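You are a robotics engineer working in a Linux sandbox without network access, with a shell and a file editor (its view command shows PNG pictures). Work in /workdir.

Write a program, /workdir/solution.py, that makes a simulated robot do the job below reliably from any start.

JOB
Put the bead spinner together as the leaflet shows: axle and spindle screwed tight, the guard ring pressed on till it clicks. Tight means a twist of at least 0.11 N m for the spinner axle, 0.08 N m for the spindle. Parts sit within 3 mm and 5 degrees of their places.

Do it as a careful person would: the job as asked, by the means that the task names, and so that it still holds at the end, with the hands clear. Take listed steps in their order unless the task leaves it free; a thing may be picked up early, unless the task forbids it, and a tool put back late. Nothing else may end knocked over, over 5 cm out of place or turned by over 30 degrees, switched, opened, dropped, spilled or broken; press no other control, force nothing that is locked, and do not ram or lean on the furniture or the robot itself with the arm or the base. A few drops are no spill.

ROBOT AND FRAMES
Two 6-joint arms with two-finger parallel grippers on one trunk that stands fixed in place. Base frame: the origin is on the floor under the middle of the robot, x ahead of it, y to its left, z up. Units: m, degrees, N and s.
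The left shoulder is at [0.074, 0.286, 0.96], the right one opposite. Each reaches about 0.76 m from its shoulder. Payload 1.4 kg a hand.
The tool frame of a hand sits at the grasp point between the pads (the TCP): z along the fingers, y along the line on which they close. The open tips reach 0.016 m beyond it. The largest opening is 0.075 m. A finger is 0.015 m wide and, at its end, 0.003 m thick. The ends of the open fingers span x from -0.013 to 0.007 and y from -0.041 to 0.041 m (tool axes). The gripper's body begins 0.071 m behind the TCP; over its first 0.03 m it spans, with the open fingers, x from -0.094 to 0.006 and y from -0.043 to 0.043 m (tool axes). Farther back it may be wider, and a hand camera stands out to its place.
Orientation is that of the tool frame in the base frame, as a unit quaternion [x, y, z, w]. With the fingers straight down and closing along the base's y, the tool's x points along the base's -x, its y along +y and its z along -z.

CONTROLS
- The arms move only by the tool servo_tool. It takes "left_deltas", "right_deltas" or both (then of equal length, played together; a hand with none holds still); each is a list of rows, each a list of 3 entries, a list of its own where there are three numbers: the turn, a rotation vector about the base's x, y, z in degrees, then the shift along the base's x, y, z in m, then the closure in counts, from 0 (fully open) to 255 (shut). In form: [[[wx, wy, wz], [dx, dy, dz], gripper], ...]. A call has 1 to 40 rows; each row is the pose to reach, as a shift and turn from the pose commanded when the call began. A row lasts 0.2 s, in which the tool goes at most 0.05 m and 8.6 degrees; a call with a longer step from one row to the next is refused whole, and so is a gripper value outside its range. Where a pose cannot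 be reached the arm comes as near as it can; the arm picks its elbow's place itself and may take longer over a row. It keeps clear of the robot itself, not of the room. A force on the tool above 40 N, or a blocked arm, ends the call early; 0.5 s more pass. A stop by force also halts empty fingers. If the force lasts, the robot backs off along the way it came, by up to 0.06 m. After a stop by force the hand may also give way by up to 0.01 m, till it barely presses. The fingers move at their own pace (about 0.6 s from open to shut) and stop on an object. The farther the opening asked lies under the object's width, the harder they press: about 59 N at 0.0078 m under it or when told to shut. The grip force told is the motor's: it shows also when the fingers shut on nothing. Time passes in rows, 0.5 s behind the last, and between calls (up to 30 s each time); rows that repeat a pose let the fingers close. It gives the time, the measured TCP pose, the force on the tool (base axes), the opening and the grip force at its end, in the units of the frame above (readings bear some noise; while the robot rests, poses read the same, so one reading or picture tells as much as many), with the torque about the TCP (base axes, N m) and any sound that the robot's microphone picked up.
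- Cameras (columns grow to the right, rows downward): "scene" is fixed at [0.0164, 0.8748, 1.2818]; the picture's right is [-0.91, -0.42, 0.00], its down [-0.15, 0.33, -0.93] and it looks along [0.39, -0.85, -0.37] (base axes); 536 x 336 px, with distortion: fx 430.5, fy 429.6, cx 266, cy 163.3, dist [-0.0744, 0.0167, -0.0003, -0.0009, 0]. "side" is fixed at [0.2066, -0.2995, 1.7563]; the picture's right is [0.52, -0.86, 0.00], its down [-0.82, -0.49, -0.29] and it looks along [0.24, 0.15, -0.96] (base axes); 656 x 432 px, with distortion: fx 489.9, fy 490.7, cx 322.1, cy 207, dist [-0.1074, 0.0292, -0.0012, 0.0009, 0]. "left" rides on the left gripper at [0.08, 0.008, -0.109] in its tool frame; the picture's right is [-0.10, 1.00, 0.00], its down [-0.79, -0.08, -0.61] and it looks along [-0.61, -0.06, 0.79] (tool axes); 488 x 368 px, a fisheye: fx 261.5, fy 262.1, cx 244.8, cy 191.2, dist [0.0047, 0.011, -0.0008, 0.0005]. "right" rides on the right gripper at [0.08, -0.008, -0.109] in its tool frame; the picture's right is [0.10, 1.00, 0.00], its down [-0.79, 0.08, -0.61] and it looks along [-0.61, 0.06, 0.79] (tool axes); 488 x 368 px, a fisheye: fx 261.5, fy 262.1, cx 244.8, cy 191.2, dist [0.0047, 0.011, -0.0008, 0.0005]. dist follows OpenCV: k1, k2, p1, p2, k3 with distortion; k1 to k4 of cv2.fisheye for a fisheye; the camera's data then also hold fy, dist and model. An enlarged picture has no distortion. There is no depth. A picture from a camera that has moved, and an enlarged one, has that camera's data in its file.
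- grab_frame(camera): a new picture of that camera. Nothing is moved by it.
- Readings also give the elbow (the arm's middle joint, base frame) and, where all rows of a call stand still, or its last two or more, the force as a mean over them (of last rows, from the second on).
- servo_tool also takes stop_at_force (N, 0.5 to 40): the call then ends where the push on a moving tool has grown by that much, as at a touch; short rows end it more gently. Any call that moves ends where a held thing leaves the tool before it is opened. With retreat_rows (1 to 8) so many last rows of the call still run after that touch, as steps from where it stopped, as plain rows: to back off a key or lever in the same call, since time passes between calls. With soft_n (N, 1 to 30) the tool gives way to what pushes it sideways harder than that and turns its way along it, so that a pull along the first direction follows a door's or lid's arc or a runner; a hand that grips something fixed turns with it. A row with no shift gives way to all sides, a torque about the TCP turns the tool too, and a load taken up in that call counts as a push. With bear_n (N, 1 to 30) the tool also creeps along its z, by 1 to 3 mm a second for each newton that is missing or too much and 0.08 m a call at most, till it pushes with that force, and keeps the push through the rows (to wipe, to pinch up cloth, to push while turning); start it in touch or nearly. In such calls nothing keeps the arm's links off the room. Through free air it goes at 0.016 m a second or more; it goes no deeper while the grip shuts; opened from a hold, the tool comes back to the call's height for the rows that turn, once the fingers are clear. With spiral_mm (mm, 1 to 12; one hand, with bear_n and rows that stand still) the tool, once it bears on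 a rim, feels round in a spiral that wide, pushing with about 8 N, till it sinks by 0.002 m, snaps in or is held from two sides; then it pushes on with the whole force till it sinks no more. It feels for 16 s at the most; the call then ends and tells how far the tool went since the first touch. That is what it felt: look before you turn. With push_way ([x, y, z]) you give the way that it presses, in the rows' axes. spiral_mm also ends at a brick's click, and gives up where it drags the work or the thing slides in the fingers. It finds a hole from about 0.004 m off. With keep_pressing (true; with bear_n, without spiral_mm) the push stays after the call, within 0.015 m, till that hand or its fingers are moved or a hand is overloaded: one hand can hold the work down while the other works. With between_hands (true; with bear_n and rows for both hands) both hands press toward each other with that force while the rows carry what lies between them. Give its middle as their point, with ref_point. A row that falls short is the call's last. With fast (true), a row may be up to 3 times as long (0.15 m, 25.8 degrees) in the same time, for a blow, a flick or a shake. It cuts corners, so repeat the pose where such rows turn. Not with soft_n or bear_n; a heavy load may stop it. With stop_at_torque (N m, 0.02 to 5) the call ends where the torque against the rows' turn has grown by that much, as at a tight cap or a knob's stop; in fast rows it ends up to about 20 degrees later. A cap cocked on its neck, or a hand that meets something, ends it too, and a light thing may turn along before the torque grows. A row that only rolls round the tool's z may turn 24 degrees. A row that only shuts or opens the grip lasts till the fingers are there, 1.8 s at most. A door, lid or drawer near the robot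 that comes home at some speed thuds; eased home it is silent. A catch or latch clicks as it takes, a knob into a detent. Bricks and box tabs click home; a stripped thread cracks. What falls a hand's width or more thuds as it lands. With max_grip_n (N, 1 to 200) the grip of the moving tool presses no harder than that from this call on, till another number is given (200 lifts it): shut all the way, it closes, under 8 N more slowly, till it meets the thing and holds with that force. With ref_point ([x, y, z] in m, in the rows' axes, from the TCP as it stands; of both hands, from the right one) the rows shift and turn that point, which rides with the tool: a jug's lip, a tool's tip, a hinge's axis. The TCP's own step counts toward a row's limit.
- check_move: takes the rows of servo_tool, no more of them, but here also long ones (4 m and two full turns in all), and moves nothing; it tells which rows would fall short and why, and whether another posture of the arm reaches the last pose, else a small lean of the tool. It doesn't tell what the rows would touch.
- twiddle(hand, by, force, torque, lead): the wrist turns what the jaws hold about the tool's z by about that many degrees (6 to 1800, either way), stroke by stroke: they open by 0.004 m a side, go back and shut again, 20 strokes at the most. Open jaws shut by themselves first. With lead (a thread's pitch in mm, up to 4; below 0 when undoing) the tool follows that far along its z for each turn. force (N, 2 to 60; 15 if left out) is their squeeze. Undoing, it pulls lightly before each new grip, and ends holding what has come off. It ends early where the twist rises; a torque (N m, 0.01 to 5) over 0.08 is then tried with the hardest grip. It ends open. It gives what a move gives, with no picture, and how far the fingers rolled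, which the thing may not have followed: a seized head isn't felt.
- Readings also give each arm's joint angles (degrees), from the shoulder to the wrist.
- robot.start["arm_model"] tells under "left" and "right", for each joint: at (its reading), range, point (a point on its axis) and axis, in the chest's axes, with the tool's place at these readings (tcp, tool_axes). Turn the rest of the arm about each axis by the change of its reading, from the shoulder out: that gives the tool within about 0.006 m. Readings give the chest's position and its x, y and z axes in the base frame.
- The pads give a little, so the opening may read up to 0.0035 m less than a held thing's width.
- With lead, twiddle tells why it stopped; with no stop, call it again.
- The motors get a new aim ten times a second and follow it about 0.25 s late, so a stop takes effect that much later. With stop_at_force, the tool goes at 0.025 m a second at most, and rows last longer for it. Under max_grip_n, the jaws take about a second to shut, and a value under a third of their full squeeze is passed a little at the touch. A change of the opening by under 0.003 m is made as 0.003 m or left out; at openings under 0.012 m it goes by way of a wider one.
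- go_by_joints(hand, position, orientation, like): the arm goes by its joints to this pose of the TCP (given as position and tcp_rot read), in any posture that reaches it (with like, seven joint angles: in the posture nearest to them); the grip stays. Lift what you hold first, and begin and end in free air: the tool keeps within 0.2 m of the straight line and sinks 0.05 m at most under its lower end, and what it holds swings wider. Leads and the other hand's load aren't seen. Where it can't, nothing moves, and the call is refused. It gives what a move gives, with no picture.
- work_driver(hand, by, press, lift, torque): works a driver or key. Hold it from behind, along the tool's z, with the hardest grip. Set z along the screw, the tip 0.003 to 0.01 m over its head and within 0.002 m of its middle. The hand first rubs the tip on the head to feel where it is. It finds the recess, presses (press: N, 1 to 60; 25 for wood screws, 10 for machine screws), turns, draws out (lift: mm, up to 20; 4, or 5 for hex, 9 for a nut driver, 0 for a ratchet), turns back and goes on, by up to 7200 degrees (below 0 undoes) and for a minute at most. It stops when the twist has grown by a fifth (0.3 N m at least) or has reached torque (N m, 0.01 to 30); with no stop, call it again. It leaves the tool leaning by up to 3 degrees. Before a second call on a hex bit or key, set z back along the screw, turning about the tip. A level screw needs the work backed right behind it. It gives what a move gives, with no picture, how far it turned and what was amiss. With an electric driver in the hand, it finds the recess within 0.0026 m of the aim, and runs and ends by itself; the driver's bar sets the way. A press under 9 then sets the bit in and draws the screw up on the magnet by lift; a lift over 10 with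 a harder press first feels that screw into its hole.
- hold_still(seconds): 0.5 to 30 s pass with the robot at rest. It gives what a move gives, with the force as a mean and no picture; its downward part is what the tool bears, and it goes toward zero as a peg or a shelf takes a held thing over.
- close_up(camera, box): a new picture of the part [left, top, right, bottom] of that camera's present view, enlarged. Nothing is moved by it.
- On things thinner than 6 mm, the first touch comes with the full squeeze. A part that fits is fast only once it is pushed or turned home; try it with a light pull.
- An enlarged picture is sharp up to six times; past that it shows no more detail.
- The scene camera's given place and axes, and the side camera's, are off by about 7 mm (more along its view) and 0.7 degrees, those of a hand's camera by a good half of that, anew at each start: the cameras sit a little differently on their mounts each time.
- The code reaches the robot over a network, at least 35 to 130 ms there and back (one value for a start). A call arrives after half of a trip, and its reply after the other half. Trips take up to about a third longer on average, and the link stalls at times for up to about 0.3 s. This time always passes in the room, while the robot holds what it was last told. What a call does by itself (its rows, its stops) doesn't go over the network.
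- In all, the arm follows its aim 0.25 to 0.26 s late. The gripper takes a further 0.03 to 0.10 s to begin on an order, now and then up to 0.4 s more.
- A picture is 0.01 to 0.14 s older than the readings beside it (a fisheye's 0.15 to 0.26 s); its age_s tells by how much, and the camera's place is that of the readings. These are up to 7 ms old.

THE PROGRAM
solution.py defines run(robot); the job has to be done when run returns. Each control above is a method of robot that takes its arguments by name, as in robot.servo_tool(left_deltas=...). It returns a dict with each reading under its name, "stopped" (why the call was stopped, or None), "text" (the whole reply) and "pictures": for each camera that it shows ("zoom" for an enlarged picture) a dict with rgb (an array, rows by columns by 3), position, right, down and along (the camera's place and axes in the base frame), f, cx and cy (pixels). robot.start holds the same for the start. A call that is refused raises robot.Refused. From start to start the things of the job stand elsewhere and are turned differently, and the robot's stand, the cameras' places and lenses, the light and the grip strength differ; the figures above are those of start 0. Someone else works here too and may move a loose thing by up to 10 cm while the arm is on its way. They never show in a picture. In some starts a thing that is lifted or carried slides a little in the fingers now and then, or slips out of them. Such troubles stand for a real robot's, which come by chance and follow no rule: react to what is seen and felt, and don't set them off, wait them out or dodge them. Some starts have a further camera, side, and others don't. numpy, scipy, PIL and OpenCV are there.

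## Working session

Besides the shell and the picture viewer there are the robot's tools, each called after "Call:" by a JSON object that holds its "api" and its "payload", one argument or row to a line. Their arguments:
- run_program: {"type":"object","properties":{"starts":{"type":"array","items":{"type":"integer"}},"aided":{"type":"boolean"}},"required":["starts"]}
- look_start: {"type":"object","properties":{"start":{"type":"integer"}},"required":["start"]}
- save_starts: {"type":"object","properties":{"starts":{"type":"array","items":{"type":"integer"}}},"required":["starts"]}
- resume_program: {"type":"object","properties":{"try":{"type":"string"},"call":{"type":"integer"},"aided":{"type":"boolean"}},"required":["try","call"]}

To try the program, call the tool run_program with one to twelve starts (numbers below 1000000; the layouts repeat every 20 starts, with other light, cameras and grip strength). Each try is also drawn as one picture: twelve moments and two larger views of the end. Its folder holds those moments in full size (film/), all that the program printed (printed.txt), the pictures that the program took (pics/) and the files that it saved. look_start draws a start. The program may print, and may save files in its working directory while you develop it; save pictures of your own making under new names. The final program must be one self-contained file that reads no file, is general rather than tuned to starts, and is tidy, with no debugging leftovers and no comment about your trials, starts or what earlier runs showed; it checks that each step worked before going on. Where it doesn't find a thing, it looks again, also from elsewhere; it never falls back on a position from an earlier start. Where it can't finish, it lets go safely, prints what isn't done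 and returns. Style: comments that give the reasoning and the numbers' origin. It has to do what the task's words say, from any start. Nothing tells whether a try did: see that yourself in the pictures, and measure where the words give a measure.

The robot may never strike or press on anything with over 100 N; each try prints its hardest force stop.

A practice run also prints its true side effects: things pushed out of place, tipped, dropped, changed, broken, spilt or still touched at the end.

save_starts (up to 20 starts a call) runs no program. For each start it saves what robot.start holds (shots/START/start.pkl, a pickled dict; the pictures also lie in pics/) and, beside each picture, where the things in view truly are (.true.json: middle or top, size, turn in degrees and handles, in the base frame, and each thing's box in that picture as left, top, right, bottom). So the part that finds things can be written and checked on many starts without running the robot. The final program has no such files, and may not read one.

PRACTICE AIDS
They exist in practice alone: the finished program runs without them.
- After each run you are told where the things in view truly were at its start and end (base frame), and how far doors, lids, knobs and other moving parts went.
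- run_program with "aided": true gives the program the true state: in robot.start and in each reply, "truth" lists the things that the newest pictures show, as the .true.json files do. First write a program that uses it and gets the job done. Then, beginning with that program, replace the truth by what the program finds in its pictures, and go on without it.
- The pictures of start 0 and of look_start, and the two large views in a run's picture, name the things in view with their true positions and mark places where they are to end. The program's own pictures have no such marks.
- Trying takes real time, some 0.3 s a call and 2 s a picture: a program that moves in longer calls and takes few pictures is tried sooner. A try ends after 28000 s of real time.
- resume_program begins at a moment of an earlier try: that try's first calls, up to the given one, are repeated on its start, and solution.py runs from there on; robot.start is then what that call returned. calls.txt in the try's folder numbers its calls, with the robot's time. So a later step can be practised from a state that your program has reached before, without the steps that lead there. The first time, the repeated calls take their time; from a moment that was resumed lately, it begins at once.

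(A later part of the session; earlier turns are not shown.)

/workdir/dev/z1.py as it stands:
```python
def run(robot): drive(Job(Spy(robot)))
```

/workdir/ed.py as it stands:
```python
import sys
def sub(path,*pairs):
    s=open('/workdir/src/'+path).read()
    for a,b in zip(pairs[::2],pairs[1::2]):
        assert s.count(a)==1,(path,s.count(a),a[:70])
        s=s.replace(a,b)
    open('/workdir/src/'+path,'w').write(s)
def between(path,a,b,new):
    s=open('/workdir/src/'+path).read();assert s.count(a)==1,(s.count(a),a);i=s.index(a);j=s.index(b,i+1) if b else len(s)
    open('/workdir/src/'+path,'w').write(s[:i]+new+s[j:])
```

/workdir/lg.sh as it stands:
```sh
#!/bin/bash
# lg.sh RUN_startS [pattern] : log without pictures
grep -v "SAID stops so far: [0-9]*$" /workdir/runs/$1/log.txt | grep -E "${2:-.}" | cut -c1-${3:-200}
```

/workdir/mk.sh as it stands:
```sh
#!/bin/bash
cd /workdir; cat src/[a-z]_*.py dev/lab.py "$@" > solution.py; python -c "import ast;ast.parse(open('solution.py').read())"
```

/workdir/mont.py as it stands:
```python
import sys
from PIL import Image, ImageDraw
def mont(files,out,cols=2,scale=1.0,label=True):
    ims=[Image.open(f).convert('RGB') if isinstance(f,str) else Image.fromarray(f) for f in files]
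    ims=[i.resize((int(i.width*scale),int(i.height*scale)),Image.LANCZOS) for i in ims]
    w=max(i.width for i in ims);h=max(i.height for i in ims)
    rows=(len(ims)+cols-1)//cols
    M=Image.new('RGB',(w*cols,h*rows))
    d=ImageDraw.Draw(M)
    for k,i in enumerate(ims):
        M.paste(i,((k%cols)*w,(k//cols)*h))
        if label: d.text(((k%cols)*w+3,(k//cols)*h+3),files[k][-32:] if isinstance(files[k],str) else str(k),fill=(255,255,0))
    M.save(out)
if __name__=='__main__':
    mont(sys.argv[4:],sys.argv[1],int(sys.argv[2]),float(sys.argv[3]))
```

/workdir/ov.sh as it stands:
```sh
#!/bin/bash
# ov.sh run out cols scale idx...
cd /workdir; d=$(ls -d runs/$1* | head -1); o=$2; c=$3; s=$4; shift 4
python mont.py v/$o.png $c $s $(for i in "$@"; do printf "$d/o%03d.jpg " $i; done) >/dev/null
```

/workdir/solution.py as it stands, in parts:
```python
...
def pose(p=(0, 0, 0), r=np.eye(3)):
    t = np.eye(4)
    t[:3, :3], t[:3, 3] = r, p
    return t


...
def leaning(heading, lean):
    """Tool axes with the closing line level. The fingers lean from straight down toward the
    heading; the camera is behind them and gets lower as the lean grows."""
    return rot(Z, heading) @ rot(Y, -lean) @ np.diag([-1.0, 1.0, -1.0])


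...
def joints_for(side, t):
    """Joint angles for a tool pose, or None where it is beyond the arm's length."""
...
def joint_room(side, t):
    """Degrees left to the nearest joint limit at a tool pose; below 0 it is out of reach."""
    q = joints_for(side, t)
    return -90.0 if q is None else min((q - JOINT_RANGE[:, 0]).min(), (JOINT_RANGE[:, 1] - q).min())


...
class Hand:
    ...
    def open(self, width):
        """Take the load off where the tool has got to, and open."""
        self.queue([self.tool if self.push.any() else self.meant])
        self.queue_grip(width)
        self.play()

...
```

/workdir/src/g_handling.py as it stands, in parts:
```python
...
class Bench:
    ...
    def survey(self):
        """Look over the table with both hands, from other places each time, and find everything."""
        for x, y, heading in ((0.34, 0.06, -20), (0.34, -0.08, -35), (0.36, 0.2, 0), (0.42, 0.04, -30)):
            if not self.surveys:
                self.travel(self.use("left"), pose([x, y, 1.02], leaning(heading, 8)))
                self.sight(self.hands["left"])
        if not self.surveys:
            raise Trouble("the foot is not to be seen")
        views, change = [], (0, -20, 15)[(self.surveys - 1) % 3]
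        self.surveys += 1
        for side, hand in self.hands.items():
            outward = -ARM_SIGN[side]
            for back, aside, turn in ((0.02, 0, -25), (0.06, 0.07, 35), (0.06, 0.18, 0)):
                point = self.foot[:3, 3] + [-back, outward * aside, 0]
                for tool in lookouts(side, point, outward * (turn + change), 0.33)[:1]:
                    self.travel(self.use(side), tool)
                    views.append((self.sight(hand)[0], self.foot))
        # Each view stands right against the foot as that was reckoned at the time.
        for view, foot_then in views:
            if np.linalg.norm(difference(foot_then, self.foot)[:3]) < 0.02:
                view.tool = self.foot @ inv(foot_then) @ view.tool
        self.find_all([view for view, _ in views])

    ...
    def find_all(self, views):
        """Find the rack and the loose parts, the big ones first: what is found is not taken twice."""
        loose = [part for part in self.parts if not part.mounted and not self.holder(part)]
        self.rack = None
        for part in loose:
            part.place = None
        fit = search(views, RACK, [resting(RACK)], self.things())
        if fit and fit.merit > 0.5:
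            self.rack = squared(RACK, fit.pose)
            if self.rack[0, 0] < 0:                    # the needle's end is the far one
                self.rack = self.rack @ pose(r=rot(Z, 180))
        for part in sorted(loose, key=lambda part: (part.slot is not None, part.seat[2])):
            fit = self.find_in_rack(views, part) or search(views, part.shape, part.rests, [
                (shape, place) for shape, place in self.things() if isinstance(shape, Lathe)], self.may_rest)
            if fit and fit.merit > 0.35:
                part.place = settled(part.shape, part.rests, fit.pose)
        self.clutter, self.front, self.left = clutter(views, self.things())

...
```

```bash
cd /workdir; ls runs/051_start14/pics | head -8; python - <<'EOF'
exec(open('/workdir/solution.py').read())
for x, y, heading in ((0.34, 0.06, -20), (0.34, -0.08, -35), (0.36, 0.2, 0), (0.42, 0.04, -30)):
    t=pose([x, y, 1.02], leaning(heading, 8));print(joint_room('left',t),joints_for('left',t))
for lean in (8,15,22):
  for x,y,heading in ((0.33,-0.04,-40),(0.36,-0.06,-40),(0.42,0.04,-30),(0.36,0.2,0),(0.40,0.1,-30)):
    t=pose([x, y, 1.02], leaning(heading, lean));print(lean,x,y,joint_room('left',t))
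EOF
python mont.py v/c.png 2 1.5 $(ls runs/051_start14/pics/*left.png | head -3)
```

```text
000_left.json
000_left.png
000_right.json
000_right.png
000_scene.json
000_scene.png
000_side.json
000_side.png
4.0200980562377 [39.54 25.81 62.67 83.98 92.67 19.36]
-90.0 None
8.759862089948143 [17.33 12.68 80.44 79.24 92.38 17.17]
-90.0 None
8 0.33 -0.04 -90.0
8 0.36 -0.06 -90.0
8 0.42 0.04 -90.0
8 0.36 0.2 8.759862089948143
8 0.4 0.1 0.10983417458025713
15 0.33 -0.04 4.519291027103179
15 0.36 -0.06 -90.0
15 0.42 0.04 1.672957538562855
15 0.36 0.2 16.596954252223412
15 0.4 0.1 12.097162935574943
22 0.33 -0.04 18.246444529264465
22 0.36 -0.06 11.446052027690712
22 0.42 0.04 17.205084879791443
22 0.36 0.2 24.411429516038893
22 0.4 0.1 23.047807473218256
```

View /workdir/v/c.png

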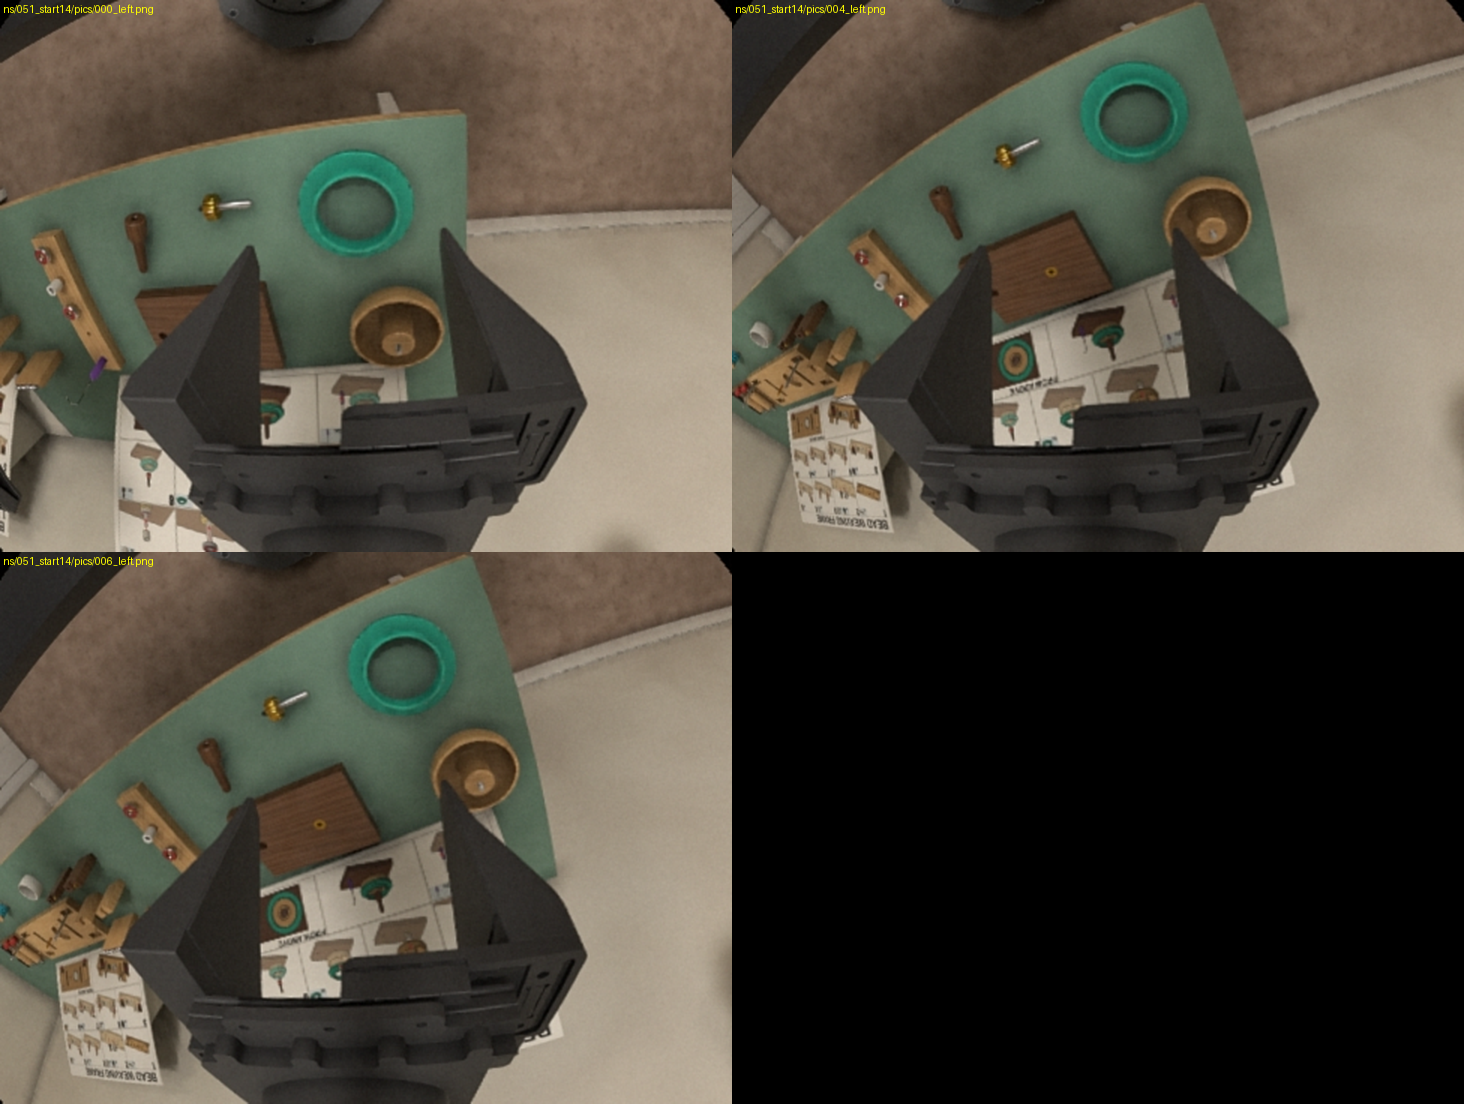

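```bash
cd /workdir; cat > /tmp/e3.py <<'EOF'
exec(open('/workdir/ed.py').read())
sub('g_handling.py',
'''((0.34, 0.06, -20), (0.34, -0.08, -35), (0.36, 0.2, 0), (0.42, 0.04, -30)):''',
'''((0.34, 0.06, -25), (0.33, -0.04, -45), (0.34, 0.18, -10), (0.42, 0.04, -30)):''',
'leaning(heading, 8)))','leaning(heading, 20)))',
'''            if fit and fit.merit > 0.35:
''','''            # The real things have merits over 0.6, unless small and half hidden; other wood gets 0.5.
            if fit and fit.merit > (0.58 if part in (self.bowl, self.ring) else 0.42):
''')
EOF
python /tmp/e3.py; ./mk.sh dev/z1.py; python - <<'EOF'
exec(open('/workdir/solution.py').read())
for x, y, heading in ((0.34, 0.06, -25), (0.33, -0.04, -45), (0.34, 0.18, -10), (0.42, 0.04, -30)):
    t=pose([x, y, 1.02], leaning(heading, 20));print(joint_room('left',t))
EOF
```

```text
20.891691390468765
14.991446158318638
22.754173472102693
13.23511807158414
```

Call:
{"api": "run_program", "payload": {
  "starts": [114,119,120,127,137,128],
  "aided": true
}}

```text
start 114: the program ran to its end; ended at 1214 s after 604 calls; force stops 0; side effects: none; picture: runs/052_start114/film.png
truly, at the start (base frame, m): spinner foot middle [0.514, -0.091, 0.75], turned -92.0 degrees; ball bearing middle [0.456, -0.277, 0.768], turned 86.0 degrees; ball bearing middle [0.372, -0.272, 0.768], turned 86.0 degrees; spacer sleeve middle [0.414, -0.274, 0.773], turned 86.0 degrees; spinner bowl middle [0.525, 0.126, 0.77], turned 86.0 degrees; beading needle middle [0.543, -0.285, 0.796], turned 106.0 degrees; spinner axle middle [0.364, -0.023, 0.753], turned 105.0 degrees; guard ring middle [0.385, 0.099, 0.752], turned -104.0 degrees; spindle middle [0.393, -0.138, 0.75], turned -78.0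 degrees; peg block middle [0.462, -0.278, 0.755], turned -94.0 degrees; brake cheek middle [0.408, -0.465, 0.774], turned -93.0 degrees; plain cheek middle [0.478, -0.465, 0.771], turned -86.0 degrees; coil bridge middle [0.553, -0.425, 0.779], turned 3.0 degrees; brake cheek middle [0.408, -0.545, 0.774], turned -87.0 degrees; plain cheek middle [0.478, -0.545, 0.771], turned -94.0 degrees; leaflet middle [0.692, -0.077, 0.873], turned -89.0 degrees
truly, at the end (base frame, m): spinner foot middle [0.51, -0.082, 0.75], turned -94.0 degrees; ball bearing middle [0.511, -0.059, 0.8], turned 167.0 degrees; ball bearing middle [0.512, -0.059, 0.778], turned 14.0 degrees; spacer sleeve middle [0.512, -0.059, 0.789], turned 15.0 degrees; spinner bowl middle [0.511, -0.059, 0.803], turned 72.0 degrees; beading needle middle [0.512, -0.145, 0.797], turned -92.0 degrees; spinner axle middle [0.512, -0.059, 0.779], turned 174.0 degrees; guard ring middle [0.511, -0.059, 0.814], turned -138.0 degrees; spindle middle [0.511, -0.059, 0.858], turned 178.0 degrees; brake cheek middle [0.408, -0.465, 0.774], turned -93.0 degrees; brake cheek middle [0.408, -0.545, 0.774], turned -87.0 degrees; plain cheek middle [0.478, -0.465, 0.771], turned -86.0 degrees; plain cheek middle [0.478, -0.545, 0.771], turned -94.0 degrees; peg block middle [0.462, -0.277, 0.755], turned -93.0 degrees; seed bead dish middle [0.383, -0.67, 0.753], turned 90.0 degrees; coil bridge middle [0.553, -0.425, 0.779], turned 3.0 degrees

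start 119: the program ran to its end; ended at 1115 s after 579 calls; force stops 0; side effects: none; picture: runs/052_start119/film.png
truly, at the start (base frame, m): spinner foot middle [0.567, -0.106, 0.75], turned -93.0 degrees; ball bearing middle [0.513, -0.25, 0.768], turned 87.0 degrees; ball bearing middle [0.429, -0.246, 0.768], turned 87.0 degrees; spacer sleeve middle [0.471, -0.248, 0.773], turned 87.0 degrees; spinner bowl middle [0.566, 0.077, 0.77], turned 71.0 degrees; beading needle middle [0.6, -0.256, 0.796], turned 107.0 degrees; spinner axle middle [0.389, -0.361, 0.753], turned -103.0 degrees; guard ring middle [0.422, 0.098, 0.752], turned -84.0 degrees; spindle middle [0.429, -0.046, 0.75], turned 139.0 degrees; peg block middle [0.519, -0.25, 0.755], turned -93.0 degrees; brake cheek middle [0.458, -0.465, 0.774], turned -93.0 degrees; plain cheek middle [0.528, -0.465, 0.771], turned -86.0 degrees; coil bridge middle [0.603, -0.425, 0.779], turned 3.0 degrees; brake cheek middle [0.458, -0.545, 0.774], turned -87.0 degrees; plain cheek middle [0.528, -0.545, 0.771], turned -94.0 degrees; coil bridge middle [0.603, -0.535, 0.779], turned -3.0 degrees
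truly, at the end (base frame, m): spinner foot middle [0.565, -0.099, 0.75], turned -94.0 degrees; ball bearing middle [0.567, -0.075, 0.8], turned 152.0 degrees; ball bearing middle [0.567, -0.076, 0.778], turned -68.0 degrees; spacer sleeve middle [0.567, -0.075, 0.789], turned 21.0 degrees; spinner bowl middle [0.567, -0.076, 0.803], turned -12.0 degrees; beading needle middle [0.568, -0.162, 0.797], turned -91.0 degrees; spinner axle middle [0.567, -0.076, 0.779], turned -170.0 degrees; guard ring middle [0.567, -0.076, 0.814], turned -139.0 degrees; spindle middle [0.567, -0.076, 0.858], turned 68.0 degrees; brake cheek middle [0.458, -0.465, 0.774], turned -93.0 degrees; brake cheek middle [0.458, -0.545, 0.774], turned -87.0 degrees; plain cheek middle [0.528, -0.465, 0.771], turned -86.0 degrees; plain cheek middle [0.528, -0.545, 0.771], turned -94.0 degrees; seed bead dish middle [0.433, -0.67, 0.753], turned 90.0 degrees; peg block middle [0.519, -0.249, 0.755], turned -92.0 degrees; coil bridge middle [0.603, -0.425, 0.779], turned 3.0 degrees

start 120: the program ran to its end; ended at 1169 s after 569 calls; force stops 0; side effects: none; picture: runs/052_start120/film.png
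truly, at the start (base frame, m): spinner foot middle [0.55, -0.082, 0.75], turned -90.0 degrees; ball bearing middle [0.482, -0.247, 0.768], turned 85.0 degrees; ball bearing middle [0.398, -0.24, 0.768], turned 85.0 degrees; spacer sleeve middle [0.44, -0.244, 0.773], turned 85.0 degrees; spinner bowl middle [0.546, 0.103, 0.77], turned 86.0 degrees; beading needle middle [0.569, -0.257, 0.796], turned 105.0 degrees; spinner axle middle [0.556, -0.364, 0.753], turned 120.0 degrees; guard ring middle [0.397, 0.102, 0.752], turned 81.0 degrees; spindle middle [0.393, -0.148, 0.75], turned 144.0 degrees; brake cheek middle [0.458, -0.545, 0.774], turned -87.0 degrees; seed bead dish middle [0.433, -0.67, 0.753], turned 90.0 degrees; brake cheek middle [0.458, -0.465, 0.774], turned -93.0 degrees; plain cheek middle [0.528, -0.545, 0.771], turned -94.0 degrees; plain cheek middle [0.528, -0.465, 0.771], turned -86.0 degrees; warp spool middle [0.433, -0.87, 0.758], turned 90.0 degrees; coil bridge middle [0.603, -0.535, 0.779], turned -3.0 degrees
truly, at the end (base frame, m): spinner foot middle [0.537, -0.078, 0.75], turned -104.0 degrees; ball bearing middle [0.543, -0.055, 0.8], turned 126.0 degrees; ball bearing middle [0.543, -0.055, 0.778], turned 52.0 degrees; spacer sleeve middle [0.543, -0.055, 0.789], turned -38.0 degrees; spinner bowl middle [0.543, -0.056, 0.803], turned 47.0 degrees; beading needle middle [0.528, -0.141, 0.797], turned -103.0 degrees; spinner axle middle [0.543, -0.055, 0.779], turned -139.0 degrees; guard ring middle [0.543, -0.056, 0.814], turned 33.0 degrees; spindle middle [0.543, -0.056, 0.858], turned 119.0 degrees; brake cheek middle [0.458, -0.465, 0.774], turned -93.0 degrees; brake cheek middle [0.458, -0.545, 0.774], turned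 -87.0 degrees; plain cheek middle [0.528, -0.465, 0.771], turned -86.0 degrees; plain cheek middle [0.528, -0.545, 0.771], turned -94.0 degrees; seed bead dish middle [0.433, -0.67, 0.753], turned 90.0 degrees; peg block middle [0.51, -0.25, 0.755], turned -93.0 degrees; coil bridge middle [0.603, -0.425, 0.779], turned 3.0 degrees
Trouble: stopped in row 4 (right hand): the arm was blocked (hand on something outside); the commanded pose is now the measured one
Trouble: the first bearing is not where it should be

start 127: the program ran to its end; ended at 1231 s after 614 calls; force stops 1, the hardest at 42 N; side effects: sp needle is still touched; picture: runs/052_start127/film.png
truly, at the start (base frame, m): spinner foot middle [0.512, 0.093, 0.75], turned 95.0 degrees; ball bearing middle [0.437, -0.064, 0.768], turned 84.0 degrees; ball bearing middle [0.354, -0.054, 0.768], turned 84.0 degrees; spacer sleeve middle [0.395, -0.059, 0.773], turned 84.0 degrees; spinner bowl middle [0.518, 0.249, 0.77], turned 91.0 degrees; beading needle middle [0.524, -0.076, 0.796], turned 104.0 degrees; spinner axle middle [0.373, -0.147, 0.753], turned 137.0 degrees; guard ring middle [0.372, 0.268, 0.752], turned -113.0 degrees; spindle middle [0.365, 0.063, 0.75], turned 177.0 degrees; peg block middle [0.443, -0.064, 0.755], turned -96.0 degrees; brake cheek middle [0.408, -0.315, 0.774], turned -93.0 degrees; plain cheek middle [0.478, -0.315, 0.771], turned -86.0 degrees; coil bridge middle [0.553, -0.275, 0.779], turned 3.0 degrees; brake cheek middle [0.408, -0.395, 0.774], turned -87.0 degrees; plain cheek middle [0.478, -0.395, 0.771], turned -94.0 degrees; coil bridge middle [0.553, -0.385, 0.779], turned -3.0 degrees
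truly, at the end (base frame, m): spinner foot middle [0.512, 0.098, 0.75], turned 92.0 degrees; ball bearing middle [0.513, 0.074, 0.8], turned -10.0 degrees; ball bearing middle [0.513, 0.074, 0.778], turned 35.0 degrees; spacer sleeve middle [0.513, 0.074, 0.789], turned 35.0 degrees; spinner bowl middle [0.512, 0.074, 0.803], turned -41.0 degrees; beading needle middle [0.23, 0.417, 0.99], turned 130.0 degrees; guard ring middle [0.512, 0.074, 0.814], turned 150.0 degrees; spindle middle [0.512, 0.074, 0.858], turned 69.0 degrees; brake cheek middle [0.408, -0.395, 0.774], turned -87.0 degrees; brake cheek middle [0.408, -0.315, 0.774], turned -93.0 degrees; seed bead dish middle [0.383, -0.52, 0.753], turned 90.0 degrees; plain cheek middle [0.478, -0.395, 0.771], turned -94.0 degrees; plain cheek middle [0.478, -0.315, 0.771], turned -86.0 degrees; peg block middle [0.41, 0.187, 0.755], turned 9.0 degrees; coil bridge middle [0.553, -0.385, 0.779], turned -3.0 degrees; warp spool middle [0.383, -0.72, 0.758], turned 90.0 degrees
Trouble: stopped in row 2 (left hand): the force on the tool passed its limit at 42 N (the readings are from after the stop); the commanded pose is now the measured one
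Trouble: the hand has no room to put the needle in
Trouble: no place to lay it down
Trouble: the hand has no room to put the needle in
Trouble: the hand has no room to put the needle in
Trouble: no place to lay it down
Trouble: the hand has no room to put the needle in
Trouble: the hand has no room to put the needle in
Trouble: no place to lay it down
FAILED stand the needle in the foot

start 137: the program ran to its end; ended at 1105 s after 505 calls; force stops 0; side effects: none; picture: runs/052_start137/film.png
truly, at the start (base frame, m): spinner foot middle [0.554, -0.022, 0.75], turned -91.0 degrees; ball bearing middle [0.512, -0.18, 0.768], turned 90.0 degrees; ball bearing middle [0.428, -0.18, 0.768], turned 90.0 degrees; spacer sleeve middle [0.47, -0.18, 0.773], turned 90.0 degrees; spinner bowl middle [0.583, 0.138, 0.77], turned 93.0 degrees; beading needle middle [0.599, -0.182, 0.796], turned 110.0 degrees; spinner axle middle [0.488, -0.278, 0.753], turned 70.0 degrees; guard ring middle [0.413, 0.055, 0.752], turned 11.0 degrees; spindle middle [0.498, 0.22, 0.75], turned 101.0 degrees; brake cheek middle [0.458, -0.495, 0.774], turned -87.0 degrees; brake cheek middle [0.458, -0.415, 0.774], turned -93.0 degrees; seed bead dish middle [0.433, -0.62, 0.753], turned 90.0 degrees; plain cheek middle [0.528, -0.495, 0.771], turned -94.0 degrees; plain cheek middle [0.528, -0.415, 0.771], turned -86.0 degrees; coil bridge middle [0.603, -0.485, 0.779], turned -3.0 degrees; coil bridge middle [0.603, -0.375, 0.779], turned 3.0 degrees
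truly, at the end (base frame, m): spinner foot middle [0.551, -0.022, 0.75], turned -94.0 degrees; ball bearing middle [0.552, 0.001, 0.8], turned 35.0 degrees; ball bearing middle [0.552, 0.001, 0.778], turned -144.0 degrees; spacer sleeve middle [0.552, 0.001, 0.789], turned -144.0 degrees; spinner bowl middle [0.552, 0.001, 0.803], turned 12.0 degrees; beading needle middle [0.553, -0.086, 0.797], turned -95.0 degrees; spinner axle middle [0.552, 0.001, 0.779], turned -136.0 degrees; guard ring middle [0.552, 0.001, 0.814], turned -99.0 degrees; spindle middle [0.552, 0.001, 0.858], turned 110.0 degrees; brake cheek middle [0.458, -0.415, 0.774], turned -93.0 degrees; brake cheek middle [0.458, -0.495, 0.774], turned -87.0 degrees; plain cheek middle [0.528, -0.415, 0.771], turned -86.0 degrees; seed bead dish middle [0.433, -0.62, 0.753], turned 90.0 degrees; plain cheek middle [0.528, -0.495, 0.771], turned -94.0 degrees; coil bridge middle [0.603, -0.375, 0.779], turned 3.0 degrees; coil bridge middle [0.603, -0.485, 0.779], turned -3.0 degrees

start 128: the program ran to its end; ended at 1158 s after 572 calls; force stops 0; side effects: none; picture: runs/052_start128/film.png
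truly, at the start (base frame, m): spinner foot middle [0.562, 0.007, 0.75], turned -93.0 degrees; ball bearing middle [0.511, -0.12, 0.768], turned 91.0 degrees; ball bearing middle [0.427, -0.121, 0.768], turned 91.0 degrees; spacer sleeve middle [0.469, -0.121, 0.773], turned 91.0 degrees; spinner bowl middle [0.577, 0.226, 0.77], turned 88.0 degrees; beading needle middle [0.599, -0.121, 0.796], turned 111.0 degrees; spinner axle middle [0.516, -0.21, 0.753], turned -39.0 degrees; guard ring middle [0.45, 0.169, 0.752], turned 89.0 degrees; spindle middle [0.428, 0.061, 0.75], turned 167.0 degrees; brake cheek middle [0.458, -0.445, 0.774], turned -87.0 degrees; brake cheek middle [0.458, -0.365, 0.774], turned -93.0 degrees; seed bead dish middle [0.433, -0.57, 0.753], turned 90.0 degrees; plain cheek middle [0.528, -0.445, 0.771], turned -94.0 degrees; plain cheek middle [0.528, -0.365, 0.771], turned -86.0 degrees; peg block middle [0.517, -0.12, 0.755], turned -89.0 degrees; coil bridge middle [0.603, -0.435, 0.779], turned -3.0 degrees
truly, at the end (base frame, m): spinner foot middle [0.559, 0.015, 0.75], turned -96.0 degrees; ball bearing middle [0.562, 0.037, 0.8], turned 125.0 degrees; ball bearing middle [0.562, 0.037, 0.778], turned -55.0 degrees; spacer sleeve middle [0.562, 0.037, 0.789], turned 170.0 degrees; spinner bowl middle [0.562, 0.038, 0.803], turned 48.0 degrees; beading needle middle [0.56, -0.049, 0.797], turned -97.0 degrees; spinner axle middle [0.562, 0.037, 0.779], turned -177.0 degrees; guard ring middle [0.562, 0.038, 0.814], turned 1.0 degrees; spindle middle [0.562, 0.038, 0.858], turned 129.0 degrees; brake cheek middle [0.458, -0.445, 0.774], turned -87.0 degrees; brake cheek middle [0.458, -0.365, 0.774], turned -93.0 degrees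; seed bead dish middle [0.433, -0.57, 0.753], turned 90.0 degrees; plain cheek middle [0.528, -0.445, 0.771], turned -94.0 degrees; plain cheek middle [0.528, -0.365, 0.771], turned -86.0 degrees; coil bridge middle [0.603, -0.435, 0.779], turned -3.0 degrees; coil bridge middle [0.603, -0.325, 0.779], turned 3.0 degrees
```

```bash
cd /workdir; ./lg.sh 052_start127 . 200 | awk '/STEP 9/,0' | head -50;  ./lg.sh 052_start120 . 200 | awk '/STEP 1/,/STEP 3/' | tail -62
```

```text
 503 1055.1 STEP 9 stand the needle in the foot
 506 1065.9   o125 r NEEDLE 0.95/59 s1.3 [ 2.7  2.6 -2.2  0.1 -0.6 -0. ]
 506 1065.9 hookview 193.5 10.6 6.3 hd 25
 508 1070.4   o126 r NEEDLE 0.97/59 s1.3 [-0.2 -0.1 -2.4  0.6 -0.5 -0. ]
 508 1070.4 hookview 192.0 16.8 8.6 hd 76
 508 1070.4 HOOK 193.2 world -166.8 T:needle [0.523, -0.075] y103 t0 z0.744 T:r foot [0.511, 0.098] y92 t0 z0.74
 508 1070.4 MOVE right lean 30 (0, False, 4)
 512 1080.2   o127 r NEEDLE 0.97/78 s0.6 [ 1.6  0.1 -1.5 -0.2 -0.  -0. ]
 514 1082.1   o128 r NEEDLE 0.97/113 s0.6 [-0.2 -0.2  0.7 -0.1 -0.1  0. ]
 515 1084.1 AT needle right hd 0 lean 30 room 62 miss [-0.1 -0.6  0.4]
 516 1088.3 shut right 0.0109
 521 1097.1   o129 r NEEDLE 0.95/59 s1.1 [ 1.   1.  -1.9  0.2 -0.6 -0. ]
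 521 1097.1 hookview 232.5 7.6 5.6 hd 26
 523 1101.0   o130 r NEEDLE 0.98/59 s1.2 [-0.3 -0.3 -2.2  0.6 -0.4 -0. ]
 523 1101.0 hookview 232.5 13.5 4.1 hd 76
 523 1101.0 HOOK 232.5 world -127.5 T:needle [0.526, -0.079] y142 t0 z0.744 T:r foot [0.511, 0.098] y92 t0 z0.74
 523 1101.0 MOVE left lean 55 (33, True, np.float64(18.74602200400565))
 531 1120.3   o131 l NEEDLE 0.91/89 s1.7 [ 2.2 -1.5  4.4 -0.2 -0.1  0. ]
 534 1123.3   o132 l NEEDLE 0.90/123 s0.6 [ 1.2 -1.  -0.2 -0.2  0.2 -0. ]
 535 1125.3 AT needle left hd -29 lean 55 room 66 miss [-0.1  0.   0.8]
 536 1128.3 shut left 0.0136
 540 1137.1   o133 l NEEDLE 0.69/138 s5.9 [-6.9  2.3  1.7  1.7  8.9  0.4]
 541 1137.1   o134 l NEEDLE 0.79/70 s4.7 [-6.7 13.9 12.  36.7 10.8  2. ]
 542 1137.1   o135 l NEEDLE 0.61/127 s1.1 [-0.3 -0.2 -0.2 -1.8  0.6  0.8]
 547 1144.5   o136 l FOOT 0.59/220 s0.9 [ 1.6 -2.8  0.8 -0.   0.5 -0. ]
 548 1144.5   o137 l NEEDLE 0.88/140 s2.0 [-0.4  2.3 -0.1  0.9  0.4 -0.1]
 550 1146.2   o138 l FOOT 0.48/229 s2.6 [-1.3 -1.9  0.1  0.  -0.5 -0.1]
 555 1152.4 press 1.5 short [ 2.7 -4.1 10.8]
 557 1154.6   o139 l NEEDLE 0.63/142 s1.9 [ 0.7  1.4 -0.2  0.4  0.4 -0.3]
 558 1154.6   o140 l NEEDLE 0.69/74 s3.0 [-1.3  7.3 11.5  5.5  0.5  0.8]
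 559 1154.6   o141 l NEEDLE 0.67/126 s0.4 [-0.1 -0.6 -0.1 -1.   0.3 -0.1]
 564 1160.5   o142 l FOOT 0.31/264 s3.6 [-1.3 -0.2 -2.9 -0.1 -0.2 -0.8]
 569 1167.3 press 1.5 short [ 4.4 -6.6 15.4]
 571 1169.5   o143 l NEEDLE 0.27/105 s0.2 [ 0.1  0.2 -0.   0.1 -0.1 -0.1]
 572 1169.5   o144 l NEEDLE 0.78/80 s2.3 [-1.7 13.2  3.9  4.1 -0.2  0.3]
 573 1169.5   o145 l NEEDLE 0.70/117 s0.5 [ 0.1 -0.3 -0.1  0.8 -0.   0.2]
 578 1174.4   o146 l FOOT 0.03/243 s1.0 [-0.1  0.1 -0.9 -0.1  0.2 -0. ]
 583 1180.7 press 1.5 short [ 2.6 -3.  10. ]
 585 1182.8   o147 l NEEDLE 0.41/120 s1.4 [ 0.8  0.1 -0.   0.1  0.8 -1.1]
 586 1182.8   o148 l NEEDLE 0.57/69 s1.7 [-0.9  3.8  9.5  9.5  1.8  0.4]
 587 1182.8   o149 l NEEDLE 0.51/96 s0.4 [ 0.1 -0.7  0.1 -0.6 -0.3 -0. ]
 590 1187.4 SAID stopped in row 2 (left hand): the force on the tool passed its limit at 42 N (the readings are from after the stop); the commanded pose is now the measured one
 590 1187.4 TROUBLE stopped in row 2 (left hand): the force on the tool passed its limit at 42 N (the readings are from after the stop); the commanded pose is now the measured one [('stand_needle', 19
 592 1189.2   o150 l NEEDLE 0.32/99 s3.8 [ 3.8  0.1 -0.3  0.4 -3.2 -2.8]
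 593 1189.2   o151 l NEEDLE 0.56/75 s2.0 [  2.6  -4.3  -0.3 -12.6  -4.3  -2.8]
 594 1189.2   o152 l NEEDLE 0.51/100 s0.4 [ 0.   0.5 -0.2 -0.5 -0.3 -0.1]
 594 1189.2 TROUBLE the hand has no room to put the needle in [('stand_needle', 1950), ('mount', 1718), ('best_turn', 1620), ('cheapest', 1229)]
 595 1191.7 TROUBLE no place to lay it down [('recover', 1981), ('put_aside', 1610), ('cheapest', 1229)]
 596 1191.7   o153 l NEEDLE 0.69/86 s2.5 [ 2.  -0.2 -1.2  0.2 -2.7 -0.7]
 596 1191.7 TROUBLE the hand has no room to put the needle in [('stand_needle', 1950), ('mount', 1718), ('best_turn', 1620), ('cheapest', 1229)]
  73  142.9   o020 r AXLE 0.77/208 s0.6 [-0.9  1.4  0.2  0.2 -0.1  0. ]
  74  144.9 AT axle right hd 19 lean 45 room 69 miss [ 0.1 -0.4 -1. ]
  75  146.9 shut right 0.0064
  77  149.3   o021 r AXLE 0.76/168 s1.1 [-0.   0.8 -0.3  0.2 -0.7 -0. ]
  79  151.7   o022 r sight 0.97/211 s1.0 [-0.9  0.7  0.1 -0.1 -0.   0.2]
  80  151.7   o023 r AXLE 0.76/168 s0.4 [ 0.3  0.2 -0.2  0.  -0.1 -0. ]
  85  156.2   o024 r FOOT 0.98/101 s1.2 [0.7 0.9 0.9 0.  0.2 0. ]
  86  156.2   o025 r AXLE 0.83/167 s0.3 [ 0.4  0.1 -0.1 -0.  -0.3 -0. ]
  89  158.7   o026 r FOOT 0.94/116 s0.8 [ 0.5  0.1  0.5  0.  -0.1 -0.1]
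  94  164.4 press 1.5 short [-0.1 -1.1  0.1]
  97  168.2   o027 r sight 0.97/119 s1.2 [-0.3 -0.2  0.1 -0.1  0.1 -0. ]
  98  168.2   o028 r AXLE 0.75/181 s0.6 [ 0.2  0.3 -0.3  0.3  0.4  0. ]
  98  168.2 CONFIRMED axle T:r axle [0.549, -0.059] y-124 t0 z0.756 T:r foot [0.549, -0.082] y-90 t0 z0.74
 101  174.4   o029 r sight 0.99/108 s1.1 [-1.5 -0.6  0.1 -0.1 -0.2  0.2]
 103  175.8   o030 r AXLE 0.77/196 s1.1 [-1.2  1.   0.6 -0.2 -0.2 -0. ]
 106  178.4   o031 r AXLE 0.72/211 s0.9 [-1.5  0.5 -0.4 -0.   0.1 -0. ]
 110  183.4 AT axle right hd 89 lean 40 room 31 miss [0.5 0.2 3.5]
 130  341.7   o032 r sight 0.97/111 s2.7 [-11.2   2.9   0.1  -0.   -0.1 -13.8]
 131  341.7   o033 r AXLE 0.67/180 s0.6 [-0.5  0.2  0.3  0.4 -0.2  0. ]
 131  341.7 CONFIRMED axle T:r axle [0.545, -0.057] y-134 t0 z0.752 T:r foot [0.539, -0.079] y-104 t0 z0.74
 134  348.6   o034 r sight 1.00/131 s0.7 [ 0.6  1.2 -0.  -0.2  0.   0.1]
 136  350.0   o035 r AXLE 0.65/212 s1.2 [0.9 1.5 0.7 0.  0.1 0. ]
 141  354.6   o036 r AXLE 0.63/213 s0.5 [-0.  -0.8  0.2  0.1  0.1 -0. ]
 145  359.6 AT axle right hd 59 lean 20 room 26 miss [-1.2 -0.4 -1.7]
 149  363.8 twist 4 0.02 T:r axle [0.545, -0.057] y-134 t0 z0.752 T:r foot [0.539, -0.079] y-104 t0 z0.74
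 150  365.8 shut right 0.0244
 151  367.4 twist 1 0.16 T:r axle [0.544, -0.056] y-138 t0 z0.752 T:r foot [0.539, -0.078] y-104 t0 z0.74
 152  368.3 twist 1 0.5 T:r axle [0.544, -0.056] y-138 t0 z0.752 T:r foot [0.539, -0.078] y-104 t0 z0.74
 155  371.6 twist 4 0.49 T:r axle [0.544, -0.056] y-139 t0 z0.752 T:r foot [0.539, -0.078] y-104 t0 z0.74
 159  376.9   o037 r sight 1.00/136 s1.0 [ 0.3 -0.8  0.1  0.1  0.1 -0.4]
 160  376.9   o038 r AXLE 0.64/169 s1.1 [-0.8  0.7 -2.   0.   0.2 -0. ]
 160  376.9 CONFIRMED axle T:r axle [0.544, -0.056] y-139 t0 z0.752 T:r foot [0.538, -0.079] y-105 t0 z0.74
 160  376.9 DUMP 2
 160  376.9 STEP 2 slide the first bearing on
 165  385.4   o039 r BEARING 0.13/301 s1.4 [ 7.3 -5.8 -0.8 -0.1 -0.  -0. ]
 165  385.4 TROUBLE the first bearing is not where it should be [('<lambda>', 1986), ('slide_on', 1818), ('mount', 1716), ('holder_of', 1702), ('fetch', 1562), ('take', 1500), ('new', 2091), ('approac
 169  396.4   o040 l sight 0.99/121 s1.9 [ 3.5 -7.1 -0.2  0.1  0.5 -1.4]
 171  399.9   o041 l sight 0.98/122 s1.8 [-2.   1.6  0.8  0.   0.1  0.1]
 173  402.3   o042 l sight 0.75/85 s1.9 [ 0.1  8.3 -0.4 -0.7  0.  -1.6]
 176  412.6   o043 r sight 0.97/149 s1.7 [-0.9 -3.4 -0.1  0.2 -0.1  0.9]
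 178  416.1   o044 r sight 0.75/106 s1.4 [ 1.3 -0.1 -0.5  0.3  0.   0.6]
 180  419.6   o045 r sight 1.00/73 s1.2 [-0.6 -0.6 -0.1  0.1 -0.3 -0.1]
 180  419.6 FOUND foot [545.5 -74.7] -106 rack [ 520.7 -246.6] earing (432, -244, 768, 0, 0) sleeve (470, -243, 773, 0, 0) earing (510, -245, 768, 0, 0) bowl (552, 101, 769, 0, 0) d ring (402, 100, 75
 185  442.7   o046 r BEARING 0.69/331 s0.4 [ 0.1  0.6 -0.7  0.3 -0.  -0. ]
 187  444.4   o047 r BEARING 0.72/442 s0.7 [-1.4 -0.  -0.5  0.3  0.1  0. ]
 188  446.7 AT first bearing right hd -39 lean 30 room 54 miss [ 0.5  0.4 -0.3]
 189  448.7 shut right 0.0208
 191  451.1   o048 r BEARING 0.88/422 s0.9 [ 0.3  0.6  0.3  0.4  0.1 -0. ]
 193  454.8   o049 r sight 0.88/159 s0.8 [-0.4 -0.   0.1 -0.1 -0.   0.1]
 194  454.8   o050 r BEARING 0.89/422 s0.1 [-0.1  0.   0.1  0.1  0.  -0. ]
 199  459.3   o051 r Stack 0.65/213 s1.1 [ 1.  -0.1  0.4  0.3  0.2  0. ]
 200  459.3   o052 r BEARING 0.87/422 s0.0 [ 0. -0.  0. -0. -0.  0.]
 203  462.0   o053 r Stack 0.68/212 s0.6 [-0.  -0.5  0.3 -0.   0.1  0. ]
 208  468.0 press 1.5 short [-0.6 -0.2 -2.2]
 209  469.8 press 1.5 short [-0.7 -0.3 -0.4]
 210  471.6 press 1.5 short [-0.5 -0.5 -1.1]
 211  473.4 press 1.5 short [-0.7 -0.2 -1.1]
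 214  477.1   o054 r sight 0.94/173 s0.8 [ 0.3  0.  -0.   0.1  0.1  0. ]
 215  477.1   o055 r BEARING 0.70/287 s0.4 [ 0.2  0.6  0.3  0.2  0.2 -0. ]
 215  477.1 CONFIRMED first bearing T:earing [0.507, -0.249] y87 t0 z0.765 T:earing [0.543, -0.056] y152 t0 z0.774 T:r foot [0.538, -0.079] y-105 t0 z0.74
 215  477.1 DUMP 3
 215  477.1 STEP 3 slide the sleeve on
```

View /workdir/runs/052_start127/film.png

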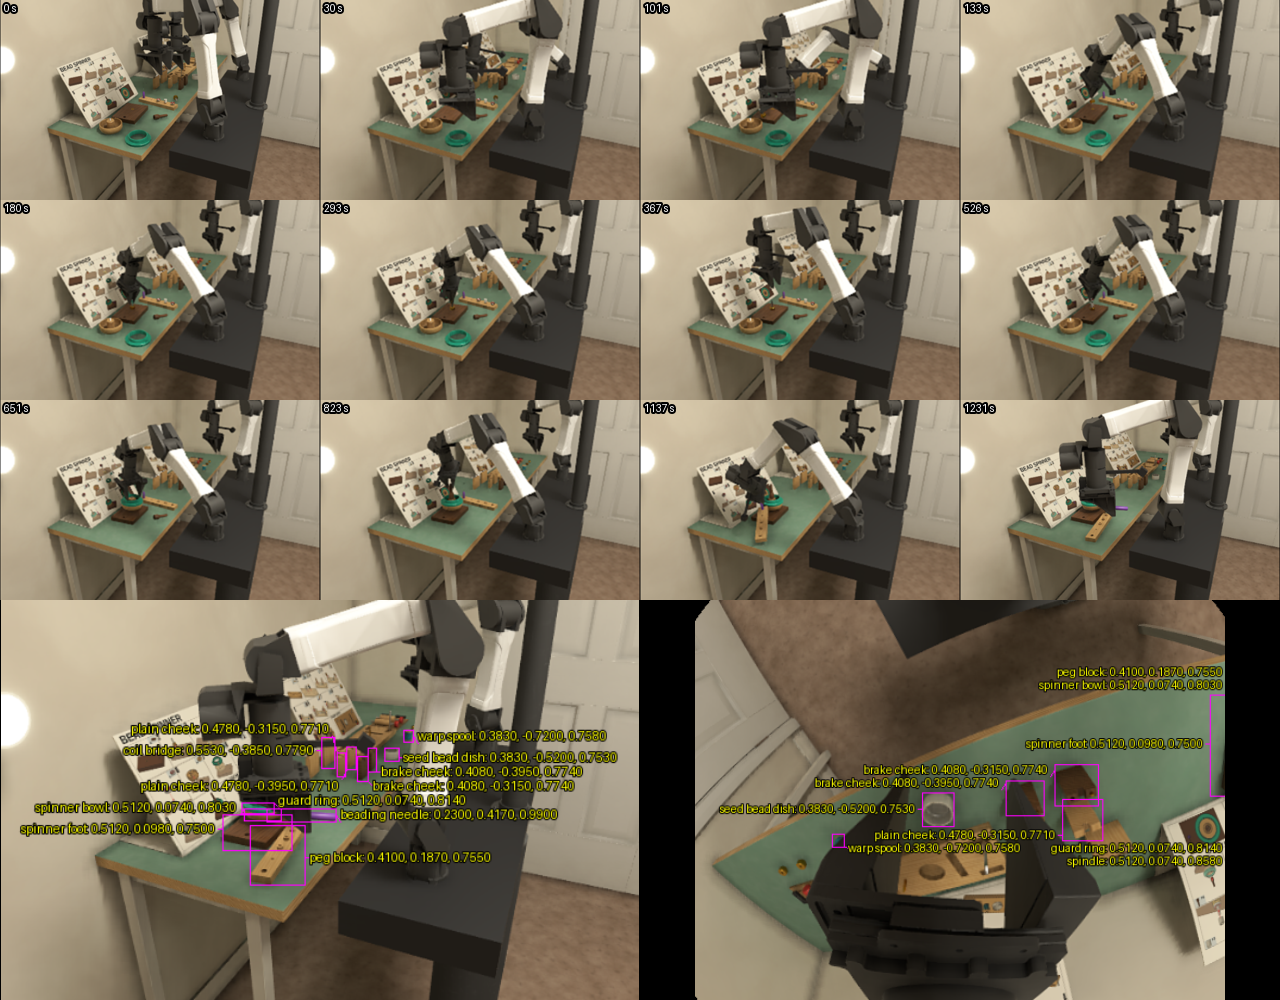

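```bash
cd /workdir; ./ov.sh 052_start127 c 4 1 131 132 133 135; ./lg.sh 052_start120 . 200 | awk '/STEP 1/,/STEP 3/' | head -32; grep -h -A1 "AT needle" runs/04[5-9]_*/log.txt runs/05*/log.txt | grep shut | awk '{print $5}' | sort | uniq -c
```

```text
  16   31.1 STEP 1 screw the axle in
  20   64.7 INSPECTED axle [ 565.1 -365.1  753. ] 102 89 T:r axle [0.556, -0.364] y120 t90 z0.74
  24   73.7   o007 r AXLE 0.52/166 s1.7 [-4.   4.2 -4.  -0.4 -0.1 -0.2]
  29   78.3   o008 r AXLE 0.37/242 s3.8 [-10.   -0.   -1.1  -1.5  -0.3   0.4]
  30   79.9 SAID stopped in row 4 (right hand): the arm was blocked (hand on something outside); the commanded pose is now the measured one
  30   79.9 TROUBLE stopped in row 4 (right hand): the arm was blocked (hand on something outside); the commanded pose is now the measured one [('screw_in_axle', 1795), ('stand_axle_up', 1785), ('hold
  35   91.8 INSPECTED axle [ 565.8 -363.9  753. ] 102 89 T:r axle [0.556, -0.364] y120 t90 z0.74
  39  100.3   o009 r AXLE 0.52/180 s1.6 [-4.6  3.5 -3.8 -0.4 -0.1  0.1]
  42  102.9   o010 r AXLE 0.55/242 s0.6 [-0.   0.8  0.4 -0.4 -0.1 -0.5]
  46  108.0 AT axle right hd 70 lean 25 room 18 miss [ 0.9  1.3 -3.4]
  47  109.9 shut right 0.0066
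  49  112.5   o011 r AXLE 0.57/178 s2.6 [-2.  -3.5  3.2 -3.1 -0.3 -1.7]
  50  112.5   o012 r AXLE 0.65/113 s0.7 [-0.7 -2.1  2.8 -4.1 -0.8 -1.1]
  51  112.5   o013 r AXLE 0.62/177 s0.4 [-0.2 -0.2  0.7  0.   0.   0.2]
  53  121.6   o014 r sight 0.94/197 s1.0 [-1.5  1.7  0.  -0.  -0.  -0.4]
  54  121.6   o015 r AXLE 0.72/176 s0.4 [ 0.1  0.2  0.2  0.4 -0.2 -0.2]
  58  125.0   o016 r FOOT 0.97/107 s3.4 [ 1.3  0.6  3.7  0.2 -0.5  0.4]
  59  125.0   o017 r AXLE 0.68/176 s0.5 [-0.  -0.2 -0.4 -0.1  0.2  0.1]
  63  128.7   o018 r FOOT 0.98/126 s2.3 [-0.5 -1.2 -1.4  0.1  0.7 -0.3]
  65  131.6 press 1.5 short [-0.4 -0.2  0.1]
  71  141.2   o019 r AXLE 0.76/155 s1.1 [ 0.6  3.4  2.4  0.4 -0.4  0. ]
  73  142.9   o020 r AXLE 0.77/208 s0.6 [-0.9  1.4  0.2  0.2 -0.1  0. ]
  74  144.9 AT axle right hd 19 lean 45 room 69 miss [ 0.1 -0.4 -1. ]
  75  146.9 shut right 0.0064
  77  149.3   o021 r AXLE 0.76/168 s1.1 [-0.   0.8 -0.3  0.2 -0.7 -0. ]
  79  151.7   o022 r sight 0.97/211 s1.0 [-0.9  0.7  0.1 -0.1 -0.   0.2]
  80  151.7   o023 r AXLE 0.76/168 s0.4 [ 0.3  0.2 -0.2  0.  -0.1 -0. ]
  85  156.2   o024 r FOOT 0.98/101 s1.2 [0.7 0.9 0.9 0.  0.2 0. ]
  86  156.2   o025 r AXLE 0.83/167 s0.3 [ 0.4  0.1 -0.1 -0.  -0.3 -0. ]
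  89  158.7   o026 r FOOT 0.94/116 s0.8 [ 0.5  0.1  0.5  0.  -0.1 -0.1]
  94  164.4 press 1.5 short [-0.1 -1.1  0.1]
  97  168.2   o027 r sight 0.97/119 s1.2 [-0.3 -0.2  0.1 -0.1  0.1 -0. ]
      5 0.0106
      2 0.0107
     17 0.0108
     21 0.0109
      7 0.011
      1 0.0111
      3 0.0112
      1 0.0136
```

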